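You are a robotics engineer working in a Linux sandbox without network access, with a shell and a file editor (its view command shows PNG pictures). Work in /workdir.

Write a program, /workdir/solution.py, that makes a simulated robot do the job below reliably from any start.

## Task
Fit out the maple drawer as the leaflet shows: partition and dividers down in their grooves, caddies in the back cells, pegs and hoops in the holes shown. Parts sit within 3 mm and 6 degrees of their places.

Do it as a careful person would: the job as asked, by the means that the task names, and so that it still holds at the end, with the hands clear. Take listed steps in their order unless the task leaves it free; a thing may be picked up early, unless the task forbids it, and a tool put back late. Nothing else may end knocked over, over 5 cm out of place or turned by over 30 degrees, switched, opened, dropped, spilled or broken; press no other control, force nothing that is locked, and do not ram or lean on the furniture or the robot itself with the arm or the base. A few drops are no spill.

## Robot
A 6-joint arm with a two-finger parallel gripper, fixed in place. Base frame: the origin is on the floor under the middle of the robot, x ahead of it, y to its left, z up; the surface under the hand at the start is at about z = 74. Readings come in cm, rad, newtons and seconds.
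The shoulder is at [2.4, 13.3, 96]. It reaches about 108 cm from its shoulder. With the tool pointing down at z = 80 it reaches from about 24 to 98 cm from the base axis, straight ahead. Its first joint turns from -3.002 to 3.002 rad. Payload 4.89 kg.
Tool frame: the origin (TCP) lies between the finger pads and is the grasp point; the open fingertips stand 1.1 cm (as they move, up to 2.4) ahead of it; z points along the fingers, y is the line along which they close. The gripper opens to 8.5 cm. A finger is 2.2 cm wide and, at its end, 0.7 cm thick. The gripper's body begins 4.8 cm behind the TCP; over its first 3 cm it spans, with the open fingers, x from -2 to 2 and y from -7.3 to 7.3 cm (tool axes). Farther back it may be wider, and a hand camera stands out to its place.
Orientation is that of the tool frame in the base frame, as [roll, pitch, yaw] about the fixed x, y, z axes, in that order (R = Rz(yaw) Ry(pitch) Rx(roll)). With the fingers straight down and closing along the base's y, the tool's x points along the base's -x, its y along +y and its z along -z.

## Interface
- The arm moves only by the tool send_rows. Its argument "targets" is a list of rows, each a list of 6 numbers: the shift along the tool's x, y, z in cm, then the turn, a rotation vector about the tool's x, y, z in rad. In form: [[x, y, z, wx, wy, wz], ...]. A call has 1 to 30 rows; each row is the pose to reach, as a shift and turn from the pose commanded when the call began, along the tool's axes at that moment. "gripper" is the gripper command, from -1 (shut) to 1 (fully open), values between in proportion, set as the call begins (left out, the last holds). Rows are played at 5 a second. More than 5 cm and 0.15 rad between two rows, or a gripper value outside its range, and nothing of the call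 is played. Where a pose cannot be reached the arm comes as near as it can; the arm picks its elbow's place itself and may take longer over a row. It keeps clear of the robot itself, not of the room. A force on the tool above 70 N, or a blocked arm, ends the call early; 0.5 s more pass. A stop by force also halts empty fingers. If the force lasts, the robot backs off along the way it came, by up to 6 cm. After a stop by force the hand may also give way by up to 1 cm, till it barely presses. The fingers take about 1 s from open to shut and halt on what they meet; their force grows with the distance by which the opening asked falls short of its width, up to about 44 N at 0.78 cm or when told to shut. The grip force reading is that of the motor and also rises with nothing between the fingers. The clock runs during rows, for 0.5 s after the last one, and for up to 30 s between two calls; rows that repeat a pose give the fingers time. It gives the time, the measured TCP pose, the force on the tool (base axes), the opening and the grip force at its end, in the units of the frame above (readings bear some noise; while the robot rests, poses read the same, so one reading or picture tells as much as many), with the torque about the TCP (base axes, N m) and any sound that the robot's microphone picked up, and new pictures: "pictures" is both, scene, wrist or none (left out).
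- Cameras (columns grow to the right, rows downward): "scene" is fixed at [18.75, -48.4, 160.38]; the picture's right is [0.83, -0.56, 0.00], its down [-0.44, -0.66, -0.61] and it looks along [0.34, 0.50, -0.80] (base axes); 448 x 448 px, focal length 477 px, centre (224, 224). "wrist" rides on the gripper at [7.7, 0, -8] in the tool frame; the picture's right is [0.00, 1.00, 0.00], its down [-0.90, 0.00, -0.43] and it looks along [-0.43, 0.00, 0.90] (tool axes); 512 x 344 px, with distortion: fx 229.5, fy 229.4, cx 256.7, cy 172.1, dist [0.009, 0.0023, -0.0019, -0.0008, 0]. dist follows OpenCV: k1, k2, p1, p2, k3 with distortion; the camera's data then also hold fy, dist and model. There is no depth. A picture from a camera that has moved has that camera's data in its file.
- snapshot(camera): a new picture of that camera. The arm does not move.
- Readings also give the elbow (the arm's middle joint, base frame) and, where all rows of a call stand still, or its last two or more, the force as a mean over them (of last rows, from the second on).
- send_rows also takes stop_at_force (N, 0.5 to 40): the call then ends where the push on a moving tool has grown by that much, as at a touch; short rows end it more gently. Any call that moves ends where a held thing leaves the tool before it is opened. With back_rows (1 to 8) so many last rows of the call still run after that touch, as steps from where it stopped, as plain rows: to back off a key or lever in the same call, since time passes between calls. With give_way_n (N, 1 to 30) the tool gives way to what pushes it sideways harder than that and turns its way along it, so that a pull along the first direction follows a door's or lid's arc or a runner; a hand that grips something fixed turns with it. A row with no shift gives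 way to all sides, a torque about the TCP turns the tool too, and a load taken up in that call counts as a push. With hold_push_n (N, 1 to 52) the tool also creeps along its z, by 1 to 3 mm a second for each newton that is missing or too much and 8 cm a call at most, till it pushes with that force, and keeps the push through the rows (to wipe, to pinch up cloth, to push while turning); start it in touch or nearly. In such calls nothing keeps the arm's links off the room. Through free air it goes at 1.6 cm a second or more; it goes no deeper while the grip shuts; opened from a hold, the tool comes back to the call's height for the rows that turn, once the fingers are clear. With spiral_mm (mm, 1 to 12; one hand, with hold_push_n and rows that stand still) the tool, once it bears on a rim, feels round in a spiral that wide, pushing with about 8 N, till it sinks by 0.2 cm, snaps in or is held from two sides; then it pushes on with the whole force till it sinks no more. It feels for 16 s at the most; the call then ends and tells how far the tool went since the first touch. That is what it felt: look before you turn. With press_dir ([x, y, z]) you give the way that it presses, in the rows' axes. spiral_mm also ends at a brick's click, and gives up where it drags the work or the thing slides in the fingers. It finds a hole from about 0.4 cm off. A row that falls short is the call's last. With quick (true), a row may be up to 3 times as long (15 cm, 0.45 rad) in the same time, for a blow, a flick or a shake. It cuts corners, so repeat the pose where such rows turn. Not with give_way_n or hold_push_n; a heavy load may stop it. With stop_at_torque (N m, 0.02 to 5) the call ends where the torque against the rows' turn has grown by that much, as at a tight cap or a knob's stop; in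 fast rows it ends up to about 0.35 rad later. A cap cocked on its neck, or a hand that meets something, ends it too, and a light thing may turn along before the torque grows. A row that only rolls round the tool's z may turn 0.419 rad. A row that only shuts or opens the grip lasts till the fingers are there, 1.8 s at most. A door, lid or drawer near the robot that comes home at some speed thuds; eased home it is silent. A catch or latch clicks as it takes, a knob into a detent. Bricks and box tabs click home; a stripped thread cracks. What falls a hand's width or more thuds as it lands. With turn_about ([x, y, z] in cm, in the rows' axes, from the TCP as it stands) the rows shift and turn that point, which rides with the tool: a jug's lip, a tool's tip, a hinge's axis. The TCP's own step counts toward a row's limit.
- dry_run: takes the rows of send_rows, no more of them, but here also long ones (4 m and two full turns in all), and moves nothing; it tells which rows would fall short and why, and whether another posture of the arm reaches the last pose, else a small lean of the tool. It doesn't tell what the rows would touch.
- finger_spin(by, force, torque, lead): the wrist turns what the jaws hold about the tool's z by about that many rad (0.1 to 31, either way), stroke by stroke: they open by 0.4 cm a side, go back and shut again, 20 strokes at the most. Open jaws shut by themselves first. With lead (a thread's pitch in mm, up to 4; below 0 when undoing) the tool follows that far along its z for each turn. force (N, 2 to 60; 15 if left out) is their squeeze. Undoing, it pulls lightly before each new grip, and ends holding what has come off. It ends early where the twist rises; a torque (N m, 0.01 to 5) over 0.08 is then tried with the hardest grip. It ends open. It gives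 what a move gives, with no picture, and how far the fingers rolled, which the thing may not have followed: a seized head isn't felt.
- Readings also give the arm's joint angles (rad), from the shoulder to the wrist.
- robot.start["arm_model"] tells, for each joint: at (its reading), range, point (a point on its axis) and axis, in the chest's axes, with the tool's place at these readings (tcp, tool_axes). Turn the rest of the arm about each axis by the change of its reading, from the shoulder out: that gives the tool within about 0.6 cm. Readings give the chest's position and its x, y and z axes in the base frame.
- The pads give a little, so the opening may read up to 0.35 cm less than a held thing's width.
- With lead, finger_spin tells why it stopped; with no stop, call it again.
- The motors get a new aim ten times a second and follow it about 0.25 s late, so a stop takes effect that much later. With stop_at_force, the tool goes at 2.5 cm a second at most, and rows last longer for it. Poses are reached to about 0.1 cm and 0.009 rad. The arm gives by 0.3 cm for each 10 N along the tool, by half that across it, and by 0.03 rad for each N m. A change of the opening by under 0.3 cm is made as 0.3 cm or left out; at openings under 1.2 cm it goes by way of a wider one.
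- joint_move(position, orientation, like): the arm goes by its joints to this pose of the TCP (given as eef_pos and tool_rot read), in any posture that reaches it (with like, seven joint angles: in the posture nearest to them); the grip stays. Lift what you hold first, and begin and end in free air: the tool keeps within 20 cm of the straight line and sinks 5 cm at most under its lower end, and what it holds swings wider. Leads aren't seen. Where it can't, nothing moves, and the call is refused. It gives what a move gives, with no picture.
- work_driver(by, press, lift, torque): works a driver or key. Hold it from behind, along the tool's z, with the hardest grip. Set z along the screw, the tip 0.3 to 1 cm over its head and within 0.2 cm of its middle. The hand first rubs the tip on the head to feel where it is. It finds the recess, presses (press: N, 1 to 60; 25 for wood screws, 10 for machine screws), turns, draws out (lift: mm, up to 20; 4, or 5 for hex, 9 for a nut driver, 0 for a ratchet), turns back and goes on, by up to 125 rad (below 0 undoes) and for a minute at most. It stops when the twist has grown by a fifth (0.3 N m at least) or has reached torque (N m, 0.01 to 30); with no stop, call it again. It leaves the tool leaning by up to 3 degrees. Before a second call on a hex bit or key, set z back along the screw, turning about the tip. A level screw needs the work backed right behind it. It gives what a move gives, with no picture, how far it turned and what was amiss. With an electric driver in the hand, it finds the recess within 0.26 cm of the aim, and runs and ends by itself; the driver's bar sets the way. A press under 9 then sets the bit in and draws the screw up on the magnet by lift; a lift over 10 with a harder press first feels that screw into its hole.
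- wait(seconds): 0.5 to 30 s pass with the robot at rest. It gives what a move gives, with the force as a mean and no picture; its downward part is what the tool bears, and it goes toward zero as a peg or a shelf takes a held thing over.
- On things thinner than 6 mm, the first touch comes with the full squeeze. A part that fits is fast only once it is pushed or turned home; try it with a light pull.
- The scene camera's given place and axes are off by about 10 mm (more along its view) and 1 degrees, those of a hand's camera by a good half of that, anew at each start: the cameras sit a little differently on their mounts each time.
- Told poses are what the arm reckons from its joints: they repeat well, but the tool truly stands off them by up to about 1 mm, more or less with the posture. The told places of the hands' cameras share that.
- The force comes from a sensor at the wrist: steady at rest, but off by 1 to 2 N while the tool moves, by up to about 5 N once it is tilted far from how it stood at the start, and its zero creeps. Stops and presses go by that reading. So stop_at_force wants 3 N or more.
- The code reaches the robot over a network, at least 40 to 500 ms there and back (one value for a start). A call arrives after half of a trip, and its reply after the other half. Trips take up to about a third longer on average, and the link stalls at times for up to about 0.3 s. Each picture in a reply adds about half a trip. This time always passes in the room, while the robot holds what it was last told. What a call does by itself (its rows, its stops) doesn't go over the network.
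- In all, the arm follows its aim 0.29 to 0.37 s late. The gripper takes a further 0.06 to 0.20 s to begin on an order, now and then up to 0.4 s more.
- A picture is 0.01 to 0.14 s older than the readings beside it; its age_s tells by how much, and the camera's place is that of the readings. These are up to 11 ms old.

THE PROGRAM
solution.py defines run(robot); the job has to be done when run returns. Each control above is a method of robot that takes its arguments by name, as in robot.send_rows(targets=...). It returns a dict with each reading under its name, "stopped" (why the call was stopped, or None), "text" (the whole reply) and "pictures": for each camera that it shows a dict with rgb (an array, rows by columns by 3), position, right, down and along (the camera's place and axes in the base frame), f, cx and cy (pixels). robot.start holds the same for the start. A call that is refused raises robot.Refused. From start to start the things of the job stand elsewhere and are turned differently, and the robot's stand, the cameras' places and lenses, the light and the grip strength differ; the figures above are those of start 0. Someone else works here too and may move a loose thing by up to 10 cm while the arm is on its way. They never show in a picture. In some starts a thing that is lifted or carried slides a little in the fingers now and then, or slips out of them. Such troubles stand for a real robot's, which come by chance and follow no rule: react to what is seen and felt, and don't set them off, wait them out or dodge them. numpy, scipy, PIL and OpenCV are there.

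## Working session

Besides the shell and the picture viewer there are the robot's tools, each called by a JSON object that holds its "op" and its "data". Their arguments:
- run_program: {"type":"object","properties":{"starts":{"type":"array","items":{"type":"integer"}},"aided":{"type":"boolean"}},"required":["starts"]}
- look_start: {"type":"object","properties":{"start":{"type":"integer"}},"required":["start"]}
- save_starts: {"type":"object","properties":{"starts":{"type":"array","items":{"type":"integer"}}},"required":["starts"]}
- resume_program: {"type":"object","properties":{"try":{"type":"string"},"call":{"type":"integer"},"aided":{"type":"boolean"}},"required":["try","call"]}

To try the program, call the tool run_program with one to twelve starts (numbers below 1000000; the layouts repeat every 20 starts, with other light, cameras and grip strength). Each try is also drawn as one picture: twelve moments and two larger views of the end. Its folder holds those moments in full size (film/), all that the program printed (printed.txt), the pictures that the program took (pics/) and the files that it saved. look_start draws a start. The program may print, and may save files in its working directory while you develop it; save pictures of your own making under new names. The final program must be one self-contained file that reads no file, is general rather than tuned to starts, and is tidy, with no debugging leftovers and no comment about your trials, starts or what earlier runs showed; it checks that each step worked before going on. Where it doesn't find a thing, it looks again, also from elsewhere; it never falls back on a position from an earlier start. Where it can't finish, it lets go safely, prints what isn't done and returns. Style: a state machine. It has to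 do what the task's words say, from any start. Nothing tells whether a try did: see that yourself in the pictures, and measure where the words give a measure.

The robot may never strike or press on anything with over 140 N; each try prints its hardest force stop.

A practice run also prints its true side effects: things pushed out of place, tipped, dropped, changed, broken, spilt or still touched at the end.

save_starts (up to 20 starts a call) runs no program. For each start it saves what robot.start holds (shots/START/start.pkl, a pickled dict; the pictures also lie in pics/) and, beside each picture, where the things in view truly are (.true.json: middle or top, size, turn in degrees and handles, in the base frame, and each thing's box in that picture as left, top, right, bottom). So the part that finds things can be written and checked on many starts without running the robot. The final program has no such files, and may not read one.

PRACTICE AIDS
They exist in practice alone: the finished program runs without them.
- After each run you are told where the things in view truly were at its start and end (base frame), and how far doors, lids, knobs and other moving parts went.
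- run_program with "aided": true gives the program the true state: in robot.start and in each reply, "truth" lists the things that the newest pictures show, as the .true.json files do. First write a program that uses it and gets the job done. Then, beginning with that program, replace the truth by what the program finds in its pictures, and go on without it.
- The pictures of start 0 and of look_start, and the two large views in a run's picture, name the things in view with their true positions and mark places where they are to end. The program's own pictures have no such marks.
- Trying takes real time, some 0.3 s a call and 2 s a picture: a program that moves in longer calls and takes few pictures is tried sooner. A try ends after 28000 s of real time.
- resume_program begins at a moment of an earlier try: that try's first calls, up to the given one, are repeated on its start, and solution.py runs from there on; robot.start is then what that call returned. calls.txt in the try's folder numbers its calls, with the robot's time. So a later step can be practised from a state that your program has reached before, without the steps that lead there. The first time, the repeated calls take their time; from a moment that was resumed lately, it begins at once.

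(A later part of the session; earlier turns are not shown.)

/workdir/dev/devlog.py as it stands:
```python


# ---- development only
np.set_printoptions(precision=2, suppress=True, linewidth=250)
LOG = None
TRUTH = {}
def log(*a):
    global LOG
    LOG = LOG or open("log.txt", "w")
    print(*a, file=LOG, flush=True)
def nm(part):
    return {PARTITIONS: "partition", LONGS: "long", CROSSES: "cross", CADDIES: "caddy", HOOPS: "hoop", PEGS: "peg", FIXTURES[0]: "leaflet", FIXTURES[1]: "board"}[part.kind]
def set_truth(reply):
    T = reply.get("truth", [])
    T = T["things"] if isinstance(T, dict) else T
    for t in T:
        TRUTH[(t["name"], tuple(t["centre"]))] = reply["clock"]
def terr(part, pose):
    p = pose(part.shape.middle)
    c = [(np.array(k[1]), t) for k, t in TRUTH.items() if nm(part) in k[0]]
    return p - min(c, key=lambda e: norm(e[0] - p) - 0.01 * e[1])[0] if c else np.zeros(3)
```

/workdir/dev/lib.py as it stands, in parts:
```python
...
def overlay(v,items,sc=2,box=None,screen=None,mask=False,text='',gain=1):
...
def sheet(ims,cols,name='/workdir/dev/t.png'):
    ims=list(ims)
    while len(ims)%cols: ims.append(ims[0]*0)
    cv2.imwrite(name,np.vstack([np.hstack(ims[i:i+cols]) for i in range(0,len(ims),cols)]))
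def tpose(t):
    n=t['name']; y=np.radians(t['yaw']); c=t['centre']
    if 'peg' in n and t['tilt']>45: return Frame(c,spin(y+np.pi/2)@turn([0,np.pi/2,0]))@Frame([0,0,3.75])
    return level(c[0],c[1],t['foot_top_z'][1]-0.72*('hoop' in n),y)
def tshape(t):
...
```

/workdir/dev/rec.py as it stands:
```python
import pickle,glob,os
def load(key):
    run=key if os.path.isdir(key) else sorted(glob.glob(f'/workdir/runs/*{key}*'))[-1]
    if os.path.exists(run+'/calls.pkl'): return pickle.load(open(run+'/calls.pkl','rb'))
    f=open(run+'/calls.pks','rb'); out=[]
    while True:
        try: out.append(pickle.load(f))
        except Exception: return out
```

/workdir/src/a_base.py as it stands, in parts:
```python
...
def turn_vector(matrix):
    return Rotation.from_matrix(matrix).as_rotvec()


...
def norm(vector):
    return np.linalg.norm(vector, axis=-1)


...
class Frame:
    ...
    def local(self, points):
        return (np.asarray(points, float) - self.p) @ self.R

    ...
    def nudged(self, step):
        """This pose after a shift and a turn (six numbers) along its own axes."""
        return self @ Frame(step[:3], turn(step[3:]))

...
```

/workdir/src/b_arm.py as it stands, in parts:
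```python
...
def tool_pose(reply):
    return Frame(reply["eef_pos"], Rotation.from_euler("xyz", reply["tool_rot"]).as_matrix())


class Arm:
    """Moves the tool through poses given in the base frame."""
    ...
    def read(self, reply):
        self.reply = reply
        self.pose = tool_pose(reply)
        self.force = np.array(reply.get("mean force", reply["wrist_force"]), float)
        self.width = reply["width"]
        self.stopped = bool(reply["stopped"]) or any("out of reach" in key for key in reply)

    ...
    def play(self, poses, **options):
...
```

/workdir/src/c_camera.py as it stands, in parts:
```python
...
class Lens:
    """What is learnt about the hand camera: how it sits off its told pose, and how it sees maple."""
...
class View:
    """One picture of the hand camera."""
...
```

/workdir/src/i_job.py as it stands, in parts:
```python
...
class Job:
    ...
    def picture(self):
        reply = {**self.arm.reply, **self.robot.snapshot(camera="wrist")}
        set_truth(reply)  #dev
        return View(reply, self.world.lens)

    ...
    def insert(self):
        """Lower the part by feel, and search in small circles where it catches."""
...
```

```bash
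cd /workdir; grep -v -E "find|drawer edges|holes-edges" runs/012_start61/log.txt | cut -c1-190 | head -150
```

```text
   0.0 survey  [ 55.    10.75 102.17] w 8.52
  mount [ 0.02 -0.23  0.02  0.01  0.01 -0.  ] drawer [53.43  4.97 76.22] -0.0017350721141886133
  52.5 choose  [54.84 -2.1  90.77] w 8.52
  52.5 approach partition [54.84 -2.1  90.77] w 8.52
   plan cost 0.30 grip [ 0.    0.   -0.02] lean 0.00 open 3.2 roll 0.51
   track partition sup 0.89 n 137 step [-0.02  0.02 -0.  ] 0.001 err [-0.08  0.05 -0.09]
  78.9 grasp partition [52.43 41.1  87.21] w 3.15
   at pick [-0.01  0.06  0.03 -3.15 -0.92  0.9 ] 
   track partition sup 0.87 n 90 step [ 0.03 -0.01 -0.  ] 0.002 err [-0.04  0.04 -0.09]
   closed 1.2 step [-0.04  0.05  0.04 -0.   -0.   -0.  ]
  86.6 carry partition [52.41 41.09 80.73] w 1.2
  91.5 align partition [53.44 14.57 89.92] w 1.2
   held partition sup 0.91/0.91 step [ 0.01  0.08 -0.   -0.27  0.66 -0.1 ] [ 0.07  0.08 -0.1   1.12 11.48  0.5 ] err [-0.03  0.04 -0.1 ]
   off [-0.02 -0.03 -1.78] [ 3.32 -1.73  0.02]
   held partition sup 0.95/0.92 step [ 0.01 -0.03 -0.   -0.2   0.67  1.92] [ 0.07 -0.03 -0.07  1.15 12.58  2.13] err [-0.04  0.01 -0.1 ]
   off [-0.03  0.1   0.02] [ 1.12 -3.39  1.79]
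  94.0 insert partition [53.45 14.47 88.12] w 1.2
   down -0.10 [0.07 0.01] [-0.1  0.3  2.6] [-0.02, 0.23, 0.04] stopped in row 16: the force on the tool changed b
 100.1 centre partition [53.49 14.58 81.14] w 1.2
   held partition sup 0.84/0.84 step [ 0.02 -0.01 -0.    0.04  0.34  2.13] [ 0.1  -0.01 -0.12  1.71 14.56  1.46] err [-0.11  0.01 -0.07]
 100.1 release partition [53.49 14.58 81.14] w 1.2
   track partition sup 0.82 n 135 step [ 0.03 -0.   -0.  ] 0.002 err [-0.12  0.02  0.02]
   placed [ 0.03 -0.   -0.  ] 0.0023090361553968204
 105.0 choose partition [53.48 14.56 88.65] w 2.13
 105.0 approach long divider [53.48 14.56 88.65] w 2.13
   plan cost 0.27 grip [ 0.    0.   -0.01] lean 0.00 open 2.8 roll 0.57
   track long sup 0.92 n 148 step [-0.08  0.01  0.  ] 0.001 err [-0.12  0.04 -0.06]
 109.6 grasp long divider [52.53 45.36 86.78] w 2.73
   at pick [ 0.03  0.01 -0.03 -0.99  0.13  0.34] 
   track long sup 0.90 n 100 step [-0.01  0.03 -0.  ] 0.000 err [-0.13  0.07 -0.06]
   closed 0.81 step [ 0.04  0.04 -0.03 -0.    0.    0.  ]
 117.3 carry long divider [52.41 45.32 80.3 ] w 0.81
 122.2 align long divider [53.57 21.46 89.49] w 0.81
   held long sup 0.79/0.82 step [0.01 0.08 0.   0.15 0.14 2.2 ] [-0.06  0.08  0.11  1.07  4.47  2.3 ] err [-0.08  0.04 -0.08]
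   off [-0.06 -0.09 -1.8 ] [ 1.74 -2.68  2.66]
   held long sup 0.77/0.73 step [-0.   -0.01  0.    0.18 -0.18  0.63] [-0.06 -0.01  0.08  1.29  7.69  0.72] err [-0.07  0.   -0.05]
   off [-0.09  0.06  0.07] [ 1.93 -2.49  1.91]
 124.6 insert long divider [53.58 21.33 87.62] w 0.81
   down -0.08 [0.11 0.03] [ 0.  -0.1  0. ] [0.02, -0.02, 0.03] stopped in row 16: the force on the tool changed b
 130.7 centre long divider [53.6  21.42 80.71] w 0.81
   held long sup 0.80/0.81 step [ 0.01 -0.02  0.    0.09  0.38 -0.36] [-0.05 -0.02  0.05  0.65 14.06 -0.35] err [-0.15  0.07 -0.06]
   centre [ 0.1  -0.01 -0.08]
   held long sup 0.81/0.80 step [-0.   -0.    0.    0.02  0.36  0.46] [-0.07 -0.    0.06  0.59 12.93  0.38] err [-0.17  0.07 -0.06]
   centre [ 0.07 -0.03 -0.08]
   held long sup 0.83/0.85 step [ 0.    0.    0.    0.1   0.4  -0.11] [-0.04  0.    0.07  0.93 10.16 -0.03] err [-0.16  0.02 -0.02]
   centre [ 0.09  0.02 -0.04]
   held long sup 0.82/0.86 step [-0.03 -0.02 -0.    0.05 -0.28 -0.79] [-0.08 -0.02  0.03  0.53  8.08 -0.86] err [-0.15  0.04 -0.01]
   centre [ 0.08  0.06 -0.03]
 141.6 release long divider [53.6  21.49 80.7 ] w 0.81
   track long sup 0.92 n 146 step [ 0.07  0.06 -0.  ] 0.001 err [-0.19  0.04  0.02]
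   placed [ 0.07  0.06 -0.  ] 0.0005099581176827354
 145.6 choose long divider [53.6  21.52 88.24] w 1.8
 145.6 approach long divider [53.6  21.52 88.24] w 1.8
   plan cost 0.29 grip [ 0.    0.   -0.01] lean 0.00 open 2.8 roll 0.62
   track long sup 0.94 n 144 step [-0.03  0.02  0.  ] 0.001 err [-0.08  0.05 -0.06]
 150.1 grasp long divider [52.58 49.6  86.78] w 2.73
   at pick [ 0.16 -0.   -0.09 -1.77 -2.34  2.37] 
   track long sup 0.87 n 98 step [-0.05  0.02 -0.01] 0.001 err [-0.13  0.07 -0.07]
   closed 0.81 step [ 0.21  0.01 -0.09 -0.   -0.    0.  ]
 157.8 carry long divider [52.59 49.56 80.25] w 0.81
 162.4 align long divider [53.74 27.93 89.4 ] w 0.81
   held long sup 0.34/0.86 step [-0.   -0.01  0.   -0.06  0.02 -0.03] [  0.17   0.04   1.27  -2.49 -50.46   2.42] err [-0.07 -0.09  1.69]
   off [ 0.06 -0.1  -0.51] [-0.84 50.33  3.34]
   held long sup 0.79/0.83 step [-0.    0.01 -0.   -0.29 -0.47  2.33] [ -0.01   0.02   0.04  -1.17 -12.18   2.24] err [-0.05 -0.09 -0.12]
   off [-0.1  -0.04  0.04] [0.99 0.8  3.84]
   held long sup 0.83/0.85 step [-0.03  0.   -0.   -0.08 -0.47  1.35] [ -0.05   0.01   0.05   0.5  -11.98   1.46] err [-0.02 -0.1  -0.1 ]
   off [-0.1  -0.03  0.02] [ 1.97  2.28 -1.25]
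 171.2 insert long divider [53.92 27.85 88.87] w 0.81
   down 0.94 [0.05 0.  ] [-0.1  0.5 -0.2] [-0.03, 0.0, -0.04] stopped in row 14: the force on the tool changed b
   searched 0.79 [0.04 0.08] [-2.4 -1.4  0.3] [-0.06, -0.04, -0.08] 
   down 0.42 [0.07 0.06] [ 0.  -0.3 -0.3] [0.03, 0.0, 0.01] stopped in row 4: the force on the tool changed by
   searched 0.41 [0.07 0.07] [-0.6 -0.8  4. ] [0.0, -0.04, -0.06] 
   down 0.40 [0.07 0.06] [ 0.2 -0.3  0.3] [-0.03, -0.13, -0.04] stopped in row 2: the force on the tool changed by
   searched 0.39 [0.08 0.07] [-1.  -1.   5.2] [-0.03, 0.03, -0.06] 
   down 0.39 [0.07 0.06] [ 0.  -0.2  0.1] [-0.01, -0.14, -0.01] stopped in row 3: the force on the tool changed by
   searched 0.38 [0.09 0.07] [-0.7 -0.7  3.9] [-0.06, -0.18, -0.04] 
   down 0.38 [0.09 0.06] [-0.6 -0.4  1.1] [-0.01, -0.17, -0.04] stopped in row 3: the force on the tool changed by
 200.4 align long divider [53.89 27.92 89.53] w 0.81
   held long sup 0.84/0.83 step [ 0.11 -0.02  0.01  0.22 -0.49 -2.23] [  0.13  -0.03  -0.05  -0.41 -55.03  -1.67] err [-0.23  0.05  0.35]
   off [ 0.04 -0.11 -0.64] [ 3.06  8.76 -1.87]
   held long sup 0.84/0.83 step [-0.03  0.02  0.    0.19 -0.26 -2.77] [-0.19  0.03  0.41  0.43 11.83 -3.79] err [-0.22  0.07  0.35]
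   off [-0.05 -0.12  0.07] [ 3.13 10.   -0.04]
   held long sup 0.82/0.75 step [ 0.01  0.    0.    0.08 -0.35  2.5 ] [  0.04  -0.01  -0.09  -1.03 -51.96   3.81] err [-0.2   0.02  0.39]
   off [-0.02 -0.07  0.03] [2.34 2.36 0.96]
 214.6 insert long divider [53.92 27.87 88.87] w 0.81
   down 1.74 [-0.    0.07] [-0.6  0.3  0. ] [-0.03, -0.01, 0.01] stopped in row 12: the force on the tool changed b
   searched 1.48 [0.04 0.1 ] [-2.6 -1.5  0.2] [-0.03, 0.03, 0.01] 
   down 0.55 [0.01 0.1 ] [ 0.2  0.1 -0.1] [-0.01, 0.02, 0.01] stopped in row 5: the force on the tool changed by
   searched 0.35 [0.04 0.09] [-2.6  0.   0.7] [-0.03, 0.09, 0.0] 
   down 0.35 [0.04 0.05] [-0.2  0.2 -0.1] [-0.01, -0.01, 0.02] stopped in row 2: the force on the tool changed by
   searched 0.33 [0.05 0.07] [-2.9  0.7  6. ] [0.01, 0.24, 0.01] 
   down 0.33 [0.04 0.06] [ 0.2 -0.3  0.7] [0.04, 0.1, 0.0] stopped in row 3: the force on the tool changed by
   searched 0.32 [0.06 0.09] [-0.7 -0.9  6.9] [-0.07, 0.34, 0.0] 
   down 0.32 [0.06 0.08] [-1.   0.   1.9] [-0.02, -0.17, 0.0] stopped in row 3: the force on the tool changed by
 243.7 align long divider [53.93 27.92 89.55] w 0.81
   held long sup 0.83/0.87 step [ 0.01 -0.01  0.    0.08 -0.34 -1.94] [-0.14  0.    0.41  1.36 16.43 -2.56] err [-0.19  0.07  0.37]
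   off [ 0.   -0.1  -0.65] [1.33 5.69 0.04]
   held long sup 0.80/0.87 step [-0.   -0.03  0.   -0.07 -0.32  0.17] [-0.15 -0.02  0.4   1.28 14.19 -1.03] err [-0.19  0.05  0.32]
   off [-0.02 -0.1   0.  ] [ 2.26 -1.99 -0.11]
 250.0 insert long divider [53.96 27.93 88.9 ] w 0.81
   down 1.33 [0.02 0.07] [-0.7 -0.7 -0.1] [-0.01, -0.05, 0.02] stopped in row 13: the force on the tool changed b
   searched 1.10 [0.02 0.06] [-2.2 -2.6  0.2] [-0.01, 0.12, 0.03] 
   down 0.31 [0.03 0.05] [ 0.2 -0.3  0.6] [0.03, 0.1, 0.03] stopped in row 5: the force on the tool changed by
   searched 0.30 [0.03 0.04] [-1.3 -1.   5.8] [0.01, 0.06, 0.02] 
   down 0.30 [0.02 0.04] [0.  0.  0.5] [0.04, -0.09, 0.04] stopped in row 3: the force on the tool changed by
   searched 0.29 [0.03 0.03] [-0.8 -0.7  6.4] [0.04, 0.27, 0.02] 
   down 0.29 [0.02 0.03] [-0.4 -0.5  0.3] [0.09, -0.18, 0.01] stopped in row 3: the force on the tool changed by
   searched 0.28 [0.04 0.04] [-0.4 -0.7  5.6] [-0.06, 0.14, 0.01] 
   down 0.28 [0.03 0.04] [0.3 0.  1.7] [0.03, 0.09, 0.01] stopped in row 3: the force on the tool changed by
 279.4 align long divider [53.98 27.91 89.62] w 0.81
   held long sup 0.84/0.92 step [ 0.02  0.04  0.   -0.03 -0.36 -0.35] [-0.11  0.04  0.38  0.18 11.46 -1.13] err [-0.17  0.07  0.33]
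   off [-0.11 -0.12 -0.33] [ 1.38 -8.46 -0.13]
   held long sup 0.89/0.89 step [-0.   -0.02  0.    0.46 -0.01 -1.26] [-0.01 -0.02  0.01  1.73 -2.59 -1.18] err [-0.09  0.05 -0.05]
   off [-0.08 -0.11  0.07] [ 1.8   3.55 -2.45]
 281.9 insert long divider [53.94 27.91 89.22] w 0.81
   down 5.79 [0.07 0.1 ] [ 0.4  0.  -0.4] [-0.01, 0.04, 0.0] stopped in row 4: the force on the tool changed by
   searched 5.64 [0.02 0.07] [-2.4  0.7  0.6] [0.02, 0.1, 0.06] 
   down -0.14 [0.06 0.06] [-0.4  0.1  4. ] [-0.06, 0.1, 0.04] stopped in row 14: the force on the tool changed b
 293.3 centre long divider [53.92 27.86 82.25] w 0.81
   held long sup 0.82/0.83 step [ 0.02  0.   -0.    0.21  0.01  1.4 ] [ 0.05  0.   -0.05  0.59 -0.11  1.44] err [-0.18  0.01 -0.12]
   centre [ 0.07  0.02 -0.14]
   held long sup 0.81/0.81 step [-0.04 -0.   -0.01  0.3  -0.01 -0.13] [-0.   -0.   -0.07  1.86  0.59  0.04] err [-0.06  0.03 -0.1 ]
   centre [ 0.06  0.04 -0.12]
   held long sup 0.82/0.82 step [ 0.01  0.   -0.    0.05 -0.12  0.29] [ 0.05  0.   -0.06  0.35 -0.38  0.25] err [-0.07  0.03 -0.08]
   centre [ 0.06  0.05 -0.1 ]
   held long sup 0.82/0.82 step [ 0.01  0.02 -0.    0.03  0.1   0.04] [ 0.04  0.02 -0.05  0.44  0.2   0.07] err [-0.06  0.03 -0.04]
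   centre [ 0.06  0.05 -0.06]
 304.1 release long divider [53.91 27.89 82.43] w 0.81
   track long sup 0.89 n 140 step [-0.03  0.07 -0.  ] 0.001 err [-0.08  0.02  0.02]
   placed [-0.03  0.07 -0.  ] 0.0006224449722854309
 308.5 choose long divider [54.32 27.92 89.82] w 1.8
 308.5 approach cross divider [54.32 27.92 89.82] w 1.8
   plan cost 1.43 grip [ 1.3   0.   -0.01] lean 0.00 open 2.8 roll 0.68
   track cross sup 0.95 n 101 step [ 0.03  0.02 -0.  ] 0.001 err [-0.01  0.05 -0.05]
 312.9 grasp cross divider [51.24 53.84 86.79] w 2.73
   at pick [  0.04  -0.05   0.01  -2.24 -11.21   0.23] 
   track cross sup 0.94 n 69 step [ 0.01  0.   -0.  ] 0.000 err [ 0.    0.06 -0.05]
   closed 0.81 step [ 0.03 -0.05  0.01 -0.   -0.01  0.  ]
 320.6 carry cross divider [51.23 53.8  80.35] w 0.81
 326.9 align cross divider [58.05 25.99 88.37] w 0.81
   held cross sup 0.85/0.75 step [ 0.06  0.06  0.   -0.02 -0.    1.88] [-0.01  0.06  0.05 -0.03 -0.1   1.93] err [ 0.07 -0.03 -0.03]
   off [-0.14 -0.08 -0.64] [  4.29 -14.58  -2.82]
   held cross sup 0.90/0.89 step [-0.01 -0.    0.   -0.   -0.08  0.32] [-0.01 -0.    0.06 -0.02 -0.41  0.17] err [ 0.06 -0.03  0.01]
   off [-0.12 -0.07  0.02] [ 4.36 -8.59  1.44]
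   held cross sup 0.85/0.80 step [ 0.02 -0.01  0.    0.01  0.02 -0.94] [-0.06 -0.02  0.04  0.    4.83 -0.88] err [ 0.09  0.01 -0.02]
   off [-0.07 -0.13  0.05] [ 6.36 -8.57 -2.33]
 343.1 insert cross divider [57.97 26.03 87.68] w 0.81
   down -0.05 [0.07 0.09] [ 0.6 -0.5  1.3] [0.09, 0.01, 0.0] stopped in row 16: the force on the tool changed b
 349.2 centre cross divider [57.97 25.99 80.78] w 0.81
 349.2 release cross divider [57.97 25.99 80.78] w 0.81
```

```bash
cd /workdir; grep -v -E "drawer edges|holes-edges" runs/012_start61/log.txt | cut -c1-170 | sed -n '/349.2 release/,$p' | head -90; cat > dev/a4.py <<'E'
from lib import *
C=load(sys.argv[1]); aim=tool_pose(C[0][2]); 
class R: start=C[0][2]
A=Arm(R)
for i,(n,kw,r,tag) in enumerate(C[1:],1):
    if n!='send_rows': continue
    poses=[A.aim.nudged(np.array(t)) for t in kw['targets']]; R.send_rows=lambda **k:r
    A.play(poses,**{k:v for k,v in kw.items() if k!='targets'})
    if float(sys.argv[2])<r['clock']<float(sys.argv[3]): print(i,tag,len(poses),'%.1f'%r['clock'],'err',A.pose.p-A.aim.p,turn_vector(A.pose.R@A.aim.R.T)*1e3,'first',turn_vector(poses[0].R@A.aim.R.T)*1e3,np.array(r['joint angles']).round(3).tolist())
E
python dev/a4.py 012_start61 308 345
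```

```text
 349.2 release cross divider [57.97 25.99 80.78] w 0.81
   track cross sup 0.90 n 99 step [ 0.07  0.18 -0.  ] 0.001 err [ 0.05 -0.04  0.02]
   placed [ 0.18 -0.07 -0.  ] 0.0010791516738845035
 353.4 choose cross divider [58.   25.92 88.29] w 1.8
 353.4 approach cross divider [58.   25.92 88.29] w 1.8
   plan cost 1.19 grip [ 1.3   0.   -0.01] lean 0.00 open 2.8 roll 0.73
   track cross sup 0.95 n 101 step [ 0.01  0.03 -0.  ] 0.000 err [-0.03  0.05 -0.04]
 359.0 grasp cross divider [51.23 58.04 86.8 ] w 2.79
   at pick [ 0.02 -0.06 -0.08 -4.08 -9.63  1.11] 
   track cross sup 0.92 n 69 step [ 0.02 -0.02 -0.  ] 0.000 err [-0.01  0.03 -0.04]
   closed 0.81 step [ 0.   -0.08 -0.08 -0.   -0.01  0.  ]
 366.5 carry cross divider [51.19 58.   80.28] w 0.81
 372.9 align cross divider [49.19 25.98 88.41] w 0.81
   held cross sup 0.87/0.93 step [ 0.02  0.05  0.   -0.02 -0.14  2.33] [ 0.03  0.05  0.07 -0.01  1.46  2.3 ] err [ 0.12 -0.   -0.01]
   off [-0.08  0.02 -0.77] [-0.14 -8.59 -2.6 ]
   held cross sup 0.93/0.92 step [ 0.    0.    0.    0.01 -0.15 -0.73] [ 0.01  0.    0.07  0.02  1.88 -0.62] err [ 0.06 -0.03  0.03]
   off [-0.13 -0.06 -0.1 ] [ 6.98 -3.59 -2.37]
   held cross sup 0.92/0.92 step [-0.01 -0.03  0.    0.   -0.11 -0.14] [-0.   -0.03  0.07  0.01  2.9   0.02] err [ 0.01  0.01 -0.03]
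   off [-0.07 -0.09 -0.04] [ 6.07 -3.61  0.87]
 388.9 insert cross divider [49.2  26.11 87.68] w 0.81
   down 2.66 [0.07 0.07] [-1.2 -1.5  2.1] [0.08, 0.06, 0.06] stopped in row 11: the force on the tool changed b
   searched 2.43 [0.12 0.06] [-0.3 -1.4  0.1] [0.01, 0.02, 0.03] 
   down -0.03 [0.08 0.04] [ 0.3 -0.7  1.5] [0.25, 0.07, 0.06] stopped in row 7: the force on the tool changed by
 399.9 centre cross divider [49.21 26.06 80.71] w 0.81
 399.9 release cross divider [49.21 26.06 80.71] w 0.81
   track cross sup 0.90 n 116 step [ 0.05  0.18 -0.  ] 0.003 err [-0.03 -0.02  0.02]
   placed [ 0.18 -0.05 -0.  ] 0.0028887752514957414
 404.1 choose cross divider [49.3  25.99 88.25] w 1.8
 404.1 approach caddy [49.3  25.99 88.25] w 1.8
   plan cost 0.15 grip [0.   0.   0.38] lean 0.00 open 3.2 roll 0.92
   track caddy sup 0.72 n 317 step [0.13 0.02 0.  ] 0.004 err [ 0.04  0.04 -0.01]
 409.2 grasp caddy [ 41.05 -16.62  88.56] w 3.21
   at pick [-0.08 -0.24  0.27 -7.93  7.07  1.71] 
   track caddy sup 0.75 n 275 step [ 0.02 -0.02  0.  ] 0.004 err [ 0.07  0.03 -0.01]
   closed 1.2 step [-0.09 -0.21  0.27 -0.01  0.01 -0.  ]
 417.1 carry caddy [ 41.19 -16.63  82.07] w 1.2
 422.7 align caddy [62.35 18.22 90.79] w 1.2
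   held caddy sup 0.74/0.72 step [ 0.01  0.03 -0.    0.72  0.67  6.61] [-0.02  0.05 -0.02  4.49  6.55  6.18] err [ 0.04  0.01 -0.08]
   off [-0.29 -0.07 -0.62] [ 6.26 -9.25  4.72]
   held caddy sup 0.74/0.68 step [ 0.01  0.01 -0.   -0.33  1.1  -9.43] [ -0.06  -0.03  -0.02  -7.64  12.93 -10.65] err [ 0.06 -0.05  0.02]
   off [-0.19  0.02  0.08] [  7.13 -11.04 -21.34]
   held caddy sup 0.70/0.67 step [-0.09  0.02 -0.    0.11  0.39 -1.12] [-0.12  0.   -0.02 -3.54  6.55 -0.18] err [ 0.08 -0.02 -0.03]
   off [-0.21 -0.03  0.12] [  5.64 -11.21  -5.45]
 438.8 insert caddy [62.27 18.37 90.04] w 1.2
   down 0.01 [0.17 0.05] [ 0.2 -0.7  1.7] [0.08, -0.05, 0.0] stopped in row 16: the force on the tool changed b
 444.8 centre caddy [62.23 18.39 83.27] w 1.2
 444.8 release caddy [62.23 18.39 83.27] w 1.2
   track caddy sup 0.61 n 197 step [ 0.07  0.04 -0.  ] 0.008 err [-0.01 -0.06 -0.01]
   placed [ 0.04 -0.07 -0.  ] 0.007624967286240373
 448.8 choose caddy [62.27 18.55 90.8 ] w 2.19
 448.8 approach caddy [62.27 18.55 90.8 ] w 2.19
   plan cost 0.37 grip [0.   0.   0.38] lean 0.00 open 3.2 roll -1.22
   track caddy sup 0.71 n 315 step [0.07 0.03 0.  ] 0.002 err [-0.09 -0.01  0.01]
 454.7 grasp caddy [ 37.96 -28.95  88.93] w 3.21
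   at pick [  0.34   0.17   0.62  -2.   -10.77   2.45] 
   track caddy sup 0.05 n 286 step [ 0.18 -0.4  -0.  ] 0.025 err [ 0.09 -0.41  0.01]
   LOSE [ 38.06 -28.94  88.88] None None
 462.2 search caddy [ 38.06 -28.94  88.88] w 3.21
   track board sup 0.88 n 297 step [ 0.07  0.   -0.01] 0.002 err [0. 0. 0.]
   track caddy sup 0.67 n 820 step [ 0.07  0.01 -0.02] 0.002 err [-0.08  0.   -0.02]
   track hoop sup 0.71 n 421 step [ 0.08  0.04 -0.01] 0.002 err [-0.02  0.03 -0.08]
   track hoop sup 0.49 n 252 step [ 0.06  0.01 -0.  ] 0.007 err [-0.02  0.02 -0.08]
   track hoop sup 0.58 n 329 step [ 0.03  0.04 -0.02] 0.002 err [-0.06  0.02 -0.09]
  find caddy False 0.70,0.73/0.1
 477.8 choose caddy [ 42.47 -28.02  99.54] w 3.21
 477.8 approach caddy [ 42.47 -28.02  99.54] w 3.21
   plan cost 0.38 grip [0.   0.   0.38] lean 0.00 open 3.2 roll 1.30
   track caddy sup 0.72 n 324 step [ 0.08 -0.03  0.  ] 0.005 err [-0.01 -0.02 -0.02]
 483.8 grasp caddy [ 56.69 -36.28  88.73] w 3.21
   at pick [-0.25 -0.28  0.44 -5.71  9.79  6.21] 
   track caddy sup 0.71 n 279 step [-0.    0.01  0.01] 0.002 err [-0.   -0.01 -0.01]
   closed 1.2 step [-0.24 -0.29  0.43 -0.01  0.01  0.  ]
 491.5 carry caddy [ 56.69 -36.27  82.24] w 1.2
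 498.2 align caddy [62.42 25.07 93.14] w 1.2
   held caddy sup 0.72/0.68 step [0.02 0.05 0.   0.58 1.01 3.46] [-0.08  0.07  0.05  0.97 14.96  0.88] err [0.03 0.01 0.  ]
   off [-0.45 -0.22 -2.81] [ 6.69 -8.13  6.08]
   held caddy sup 0.69/0.66 step [-0.01  0.01 -0.    0.56  1.09 -2.4 ] [-0.07  0.02 -0.02  1.61 14.45 -0.53] err [ 0.08 -0.03  0.03]
   off [-0.05 -0.05  0.07] [ 11.66 -12.66 -13.97]
   held caddy sup 0.71/0.67 step [-0.01 -0.    0.    0.25 -0.21 -0.6 ] [-0.07 -0.01  0.02 -1.26 13.98 -1.67] err [0.05 0.03 0.04]
   off [-0.15 -0.11  0.05] [ 9.79 -9.98 -5.54]
 515.8 insert caddy [62.24 25.02 90.28] w 1.2
   down 0.05 [0.15 0.08] [ 0.8 -0.5  1.2] [0.08, 0.03, 0.01] stopped in row 16: the force on the tool changed b
 521.8 centre caddy [62.24 24.99 83.48] w 1.2
 521.8 release caddy [62.24 24.99 83.48] w 1.2
   track caddy sup 0.57 n 176 step [0.1  0.09 0.  ] 0.008 err [ 0.01 -0.02 -0.  ]
   placed [ 0.09 -0.1   0.  ] 0.008088664696660107
 526.2 choose caddy [62.3  25.19 90.98] w 2.19
 526.2 approach caddy [62.3  25.19 90.98] w 2.19
   plan cost 0.39 grip [0.   0.   0.38] lean 0.00 open 3.2 roll -1.33
   track caddy sup 0.72 n 315 step [0.05 0.03 0.  ] 0.005 err [-0.05  0.07 -0.01]
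143 release 7 308.5 err [0.14 0.02 0.01] [-3.38  9.46  0.23] first [0. 0. 0.] [0.278, 0.309, 0.0, 1.857, 2.114, 1.56, 0.278]
145 approach 11 312.9 err [ 0.07  0.11 -0.06] [-2.17 11.49 -0.89] first [-2.74 43.03 -0.91] [0.677, 0.632, 0.0, 1.452, 2.073, 1.564, 0.681]
147 grasp 3 315.2 err [ 0.08  0.07 -0.01] [-2.22 11.22  0.24] first [-0.03 -0.14  0.57] [0.677, 0.674, 0.0, 1.48, 2.143, 1.564, 0.681]
148 grasp 7 317.7 err [0.04 0.05 0.01] [-2.22 11.22  0.24] first [0. 0. 0.] [0.677, 0.714, 0.0, 1.499, 2.203, 1.564, 0.681]
150 grasp 3 320.6 err [0.03 0.04 0.  ] [-2.22 11.22  0.24] first [0. 0. 0.] [0.677, 0.714, 0.0, 1.499, 2.203, 1.566, 0.679]
151 carry 2 322.1 err [0.05 0.04 0.  ] [-2.22 11.22  0.24] first [0. 0. 0.] [0.677, 0.686, 0.0, 1.487, 2.164, 1.564, 0.681]
152 carry 19 326.9 err [ 0.11  0.06 -0.06] [-4.27 14.59  5.35] first [  -7.75   -8.73 1571.97] [0.227, 0.363, 0.0, 1.834, 2.187, 1.562, 1.796]
154 align 4 329.4 err [ 0.13  0.07 -0.02] [-1.29  8.58  3.78] first [ 12.     0.22 -20.  ] [0.225, 0.37, 0.0, 1.848, 2.213, 1.559, 1.792]
155 align 4 331.3 err [ 0.13  0.06 -0.05] [-4.27  8.59 -1.24] first [-12.    -0.22  20.  ] [0.227, 0.372, 0.0, 1.847, 2.213, 1.562, 1.799]
156 align 4 333.1 err [0.08 0.11 0.02] [-1.28 14.58  0.84] first [ 12.     0.22 -20.  ] [0.225, 0.372, 0.0, 1.845, 2.204, 1.557, 1.798]
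157 align 4 335.0 err [ 0.12  0.09 -0.02] [-4.27  8.59 -1.24] first [-12.    -0.22  20.  ] [0.227, 0.372, 0.0, 1.847, 2.211, 1.562, 1.801]
159 align 4 337.5 err [ 0.13  0.06 -0.04] [-4.37  8.58  0.56] first [ 12.     0.22 -20.  ] [0.227, 0.372, 0.0, 1.847, 2.211, 1.562, 1.798]
160 align 4 339.5 err [ 0.13  0.05 -0.05] [-6.37 10.58  0.56] first [-12.    -0.22  20.  ] [0.227, 0.374, 0.0, 1.845, 2.21, 1.564, 1.798]
161 align 4 341.3 err [ 0.06  0.09 -0.01] [4.63 8.58 0.59] first [ 12.     0.22 -20.  ] [0.225, 0.368, 0.0, 1.85, 2.213, 1.553, 1.796]
162 align 4 343.1 err [ 0.06  0.1  -0.05] [-6.37  8.58  1.55] first [-12.    -0.22  20.  ] [0.229, 0.372, 0.0, 1.847, 2.21, 1.562, 1.798]
```

```bash
cd /workdir; python dev/a4.py 012_start61 50 310 | awk '{print}' | sed 's/first.*//' | awk 'NR%3==0' | cut -c1-90; python - <<'E'
import sys; sys.path.insert(0,'/workdir/dev')
from rec import load
C=load('012_start61')
for i,(n,kw,r,tag) in enumerate(C):
    if r.get('stopped') and 160<r['clock']<185: print(i,r['text'],kw)
E
```

```text
25 grasp 3 81.2 err [ 0.02 -0.07  0.04] [-3.15  0.92  0.9 ] 
29 carry 2 88.0 err [-0.03 -0.06  0.02] [-3.15  0.92  0.9 ] 
34 insert 1 95.8 err [0.05 0.02 0.01] [-1.32  2.72 -0.03] 
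38 release 6 105.0 err [ 0.06 -0.02  0.01] [-1.32  1.72 -0.03] 
43 grasp 8 114.5 err [ 0.03 -0.01 -0.03] [-0.99 -0.13  0.34] 
47 carry 12 122.2 err [ 0.07 -0.02 -0.01] [-1.59  2.54 -0.04] 
52 insert 16 130.7 err [0.11 0.03 0.  ] [-1.74  0.67 -0.66] 
58 centre 5 138.8 err [0.07 0.04 0.01] [-1.75  2.67 -0.66] 
62 release 6 145.6 err [ 0.11  0.01 -0.02] [-1.75  2.67 -0.66] 
67 grasp 8 154.9 err [ 0.16  0.   -0.09] [-1.77  2.34  2.37] 
71 carry 11 162.4 err [ 0.08  0.05 -0.06] [-1.59  0.14 -0.76] 
76 align 4 169.4 err [ 0.11  0.08 -0.07] [-5.99  1.19 -4.58] 
80 insert 16 177.0 err [0.05 0.   0.  ] [-2.98 -1.81  0.45] 
83 insert 13 185.8 err [0.07 0.07 0.19] [-4.97 -6.81 -1.46] 
86 insert 3 192.3 err [0.07 0.06 0.  ] [-2.97 -7.81 -1.56] 
89 insert 10 200.4 err [ 0.07  0.1  -0.06] [-2.96 -7.81  0.44] 
93 align 4 206.7 err [ 0.02  0.1  -0.03] [-5.08  0.25 -2.19] 
97 align 4 212.8 err [ 0.01  0.1  -0.08] [-6.12 -9.    1.19] 
101 insert 16 219.9 err [-0.    0.07  0.  ] [-3.12 -3.    0.87] 
104 insert 13 229.1 err [0.04 0.09 0.  ] [-3.12 -0.   -0.13] 
107 insert 3 235.6 err [0.04 0.06 0.  ] [-1.13 -3.   -1.24] 
110 insert 10 243.7 err [ 0.03  0.12 -0.05] [-1.13 -5.   -0.24] 
114 align 4 250.0 err [ 0.03  0.11 -0.  ] [-2.32  2.31  0.21] 
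118 insert 13 259.1 err [ 0.02  0.06 -0.03] [-3.32  1.31  1.26] 
121 insert 3 266.0 err [0.02 0.04 0.  ] [-1.33 -1.69 -1.04] 
124 insert 13 274.8 err [0.04 0.04 0.19] [-3.32  1.31 -0.92] 
128 align 4 281.9 err [ 0.07  0.12 -0.07] [-1.4  -3.54  1.31] 
132 insert 13 289.2 err [0.02 0.07 0.05] [0.61 5.45 1.03] 
137 centre 5 298.6 err [ 0.07 -0.    0.02] [-3.37 10.46  0.23] 
142 release 3 306.1 err [ 0.    0.06 -0.01] [-3.38  9.46  0.23] 
80 clock: 177.0
eef_pos: [53.87, 27.82, 82.93]
tool_rot: [-3.136, -0.051, -3.138]
wrist_force: [-0.1, 0.5, -0.2]
wrist_torque: [-0.03, 0.0, -0.04]
width: 0.81
gripper_force: 32.0
joint angles: [0.278, 0.408, 0.0, 1.937, 2.295, 1.562, 0.274]
elbow: [21.98, 5.32, 134.99]
joints allow a turn about the tool's z of: [2.793, -3.316]
chest position: [0.02, -0.0, 95.99]
chest axes: [[1.0, 0.0, 0.0], [0.0, 1.0, 0.0], [0.0, 0.0, 1.0]]
stopped in row 14: the force on the tool changed by as much as was asked; the commanded pose now lies on the row's line, as far along as the tool got {'targets': [[-0.024981433924394048, 0.001228122639881223, 0.47267204710909555, 4.373161995004213e-19, 1.3868093593131204e-17, -1.1074395743691041e-16], [-0.049962867848788846, 0.002456245279762483, 0.9453440942182052, 4.373161995004213e-19, 1.3868093593131204e-17, -1.1074395743691041e-16], [-0.0749443017731829, 0.003684367919643706, 1.4180161413273007, 4.373161995004213e-19, 1.3868093593131204e-17, -1.1074395743691041e-16], [-0.09992573569757694, 0.004912490559524928, 1.8906881884363964, 4.373161995004213e-19, 1.3868093593131204e-17, -1.1074395743691041e-16], [-0.12490716962197099, 0.006140613199406152, 2.3633602355454917, 4.373161995004213e-19, 1.3868093593131204e-17, -1.1074395743691041e-16], [-0.1498886035463658, 0.007368735839287412, 2.8360322826546014, 4.373161995004213e-19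, 1.3868093593131204e-17, -1.1074395743691041e-16], [-0.17487003747075985, 0.008596858479168634, 3.308704329763697, 4.373161995004213e-19, 1.3868093593131204e-17, -1.1074395743691041e-16], [-0.19985147139515388, 0.009824981119049857, 3.781376376872793, 4.373161995004213e-19, 1.3868093593131204e-17, -1.1074395743691041e-16], [-0.22483290531954794, 0.01105310375893108, 4.254048423981888, 4.373161995004213e-19, 1.3868093593131204e-17, -1.1074395743691041e-16], [-0.24981433924394272, 0.01228122639881234, 4.726720471090998, 4.373161995004213e-19, 1.3868093593131204e-17, -1.1074395743691041e-16], [-0.2747957731683368, 0.013509349038693563, 5.199392518200093, 4.373161995004213e-19, 1.3868093593131204e-17, -1.1074395743691041e-16], [-0.2997772070927308, 0.014737471678574785, 5.672064565309189, 4.373161995004213e-19, 1.3868093593131204e-17, -1.1074395743691041e-16], [-0.32475864101712487, 0.015965594318456008, 6.144736612418284, 4.373161995004213e-19, 1.3868093593131204e-17, -1.1074395743691041e-16], [-0.3497400749415197, 0.01719371695833727, 6.617408659527394, 4.373161995004213e-19, 1.3868093593131204e-17, -1.1074395743691041e-16], [-0.3747215088659137, 0.01842183959821849, 7.090080706636489, 4.373161995004213e-19, 1.3868093593131204e-17, -1.1074395743691041e-16], [-0.3747215088659137, 0.01842183959821849, 7.090080706636489, 0.0, 0.0, 0.0]], 'stop_at_force': 5}
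82 clock: 182.2
eef_pos: [53.89, 27.88, 82.41]
tool_rot: [-3.136, -0.049, -3.14]
wrist_force: [0.0, -0.3, -0.3]
wrist_torque: [0.03, 0.0, 0.01]
width: 0.81
gripper_force: 31.8
joint angles: [0.279, 0.417, 0.0, 1.941, 2.311, 1.562, 0.276]
elbow: [22.4, 5.4, 134.81]
joints allow a turn about the tool's z of: [2.793, -3.316]
chest position: [0.02, -0.0, 95.99]
chest axes: [[1.0, 0.0, 0.0], [0.0, 1.0, 0.0], [0.0, 0.0, 1.0]]
stopped in row 4: the force on the tool changed by as much as was asked; the commanded pose now lies on the row's line, as far along as the tool got {'targets': [[-0.021817169693143908, 0.0010725629329114178, 0.41280121438165174, -3.001984846698904e-17, 4.8537945185279954e-17, -1.3933389114469598e-18], [-0.043634339386288565, 0.0021451258658228725, 0.8256024287633176, -3.001984846698904e-17, 4.8537945185279954e-17, -1.3933389114469598e-18], [-0.06545150907943247, 0.0032176887987342903, 1.2384036431449694, -3.001984846698904e-17, 4.8537945185279954e-17, -1.3933389114469598e-18], [-0.06545150907943247, 0.0032176887987342903, 1.2384036431449694, 0.0, 0.0, 0.0]], 'stop_at_force': 5}
```

```bash
cd /workdir; cat > dev/a5.py <<'E'
from lib import *
C=load('012_start61'); last=None; L=Lens(); L.mount=np.array([0.02,-0.23,0.02,0.01,0.01,0]); ims=[]
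for i,(n,kw,r,tag) in enumerate(C):
    if n=='send_rows': last=r
    if n=='snapshot' and 150<last['clock']<305:
        t=min([t for t in r['truth'] if 'long' in t['name']],key=lambda t:norm(np.subtract(t['centre'],last['eef_pos'])))
        P=tool_pose(last); print(i,tag,last['clock'],P.local(t['centre']),t['tilt'],t['foot_top_z'],t['size'],last['tool_rot'],last['mean force'] if 'mean force' in last else '',last['wrist_torque'])
        if i in (68,72,90,111): ims.append(overlay(View({**last,**r},L),[],1.25,text=str(i)))
sheet(ims,2)
E
python dev/a5.py
```

```text
65 approach 150.1 [ 0.08 -0.09  9.18] 0 [74.8, 80.4] [26.0, 0.8, 5.6] [-3.14, 0.0, 3.142] [0.17, 0.32, 0.42] [-0.02, 0.03, 0.02]
68 grasp 154.9 [ 0.07 -0.05  2.64] 0 [74.8, 80.4] [26.0, 0.8, 5.6] [-3.14, -0.002, 3.142]  [-0.07, 0.03, 0.03]
72 align 162.4 [0.13 0.08 4.4 ] 0 [82.2, 87.8] [26.0, 0.8, 5.6] [-3.14, -0.002, 3.14] [0.18, -0.48, -0.3] [-0.05, 0.06, 0.01]
75 align 166.9 [0.09 0.06 4.36] 3 [81.0, 87.9] [26.0, 0.8, 5.6] [-3.138, -0.052, 3.141] [0.11, 0.37, -0.33] [-0.03, 0.0, 0.01]
78 align 171.2 [0.1  0.07 4.38] 3 [81.0, 87.9] [26.0, 0.8, 5.6] [-3.137, -0.051, -3.136] [0.25, 0.4, -0.55] [-0.05, 0.02, 0.01]
90 align 200.4 [-0.    0.    4.33] 0 [82.3, 88.0] [26.0, 0.8, 5.6] [-3.136, -0.045, -3.138] [-0.11, 0.18, -0.43] [-0.05, 0.0, -0.01]
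95 align 208.5 [-0.03  0.    4.33] 0 [81.7, 87.3] [26.0, 0.8, 5.6] [-3.136, -0.044, -3.142] [-0.01, 0.2, -0.21] [-0.02, -0.03, 0.02]
99 align 214.6 [-0.01  0.05  4.38] 0 [81.6, 87.4] [26.0, 0.8, 5.6] [-3.137, -0.052, -3.141] [0.31, 0.14, -0.43] [-0.02, 0.02, 0.0]
111 align 243.7 [ 0.02 -0.    4.36] 0 [82.4, 88.0] [26.0, 0.8, 5.6] [-3.138, -0.049, 3.141] [0.08, -0.08, -0.57] [0.03, -0.01, 0.0]
115 align 250.0 [ 0.01 -0.01  4.31] 1 [81.7, 87.5] [26.0, 0.8, 5.6] [-3.137, -0.057, -3.142] [0.11, -0.02, -0.37] [0.0, 0.01, 0.0]
127 align 279.4 [0.06 0.01 4.33] 0 [82.5, 88.1] [26.0, 0.8, 5.6] [-3.138, -0.052, 3.14] [0.05, -0.15, -0.45] [0.05, 0.05, -0.01]
129 align 281.9 [0.07 0.01 4.33] 1 [82.0, 87.9] [26.0, 0.8, 5.6] [-3.138, -0.04, -3.142] [0.28, -0.18, -0.19] [0.02, 0.02, 0.0]
134 centre 293.3 [-0.    0.05  4.26] 0 [75.2, 80.8] [26.0, 0.8, 5.6] [-3.138, -0.052, 3.14]  [-0.06, 0.1, 0.04]
136 centre 295.9 [0.08 0.02 4.27] 0 [75.2, 80.8] [26.0, 0.8, 5.6] [-3.137, -0.052, 3.14] [0.89, -2.14, -0.25] [-0.02, 0.05, 0.01]
138 centre 298.6 [0.08 0.02 4.29] 0 [75.2, 80.9] [26.0, 0.8, 5.6] [-3.136, -0.054, 3.14] [-0.22, -2.98, 0.76] [-0.05, 0.04, 0.03]
140 centre 301.2 [-0.    0.04  4.23] 0 [75.3, 80.9] [26.0, 0.8, 5.6] [-3.136, -0.053, 3.14] [0.11, -3.24, 0.49] [-0.02, 0.0, 0.0]
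```

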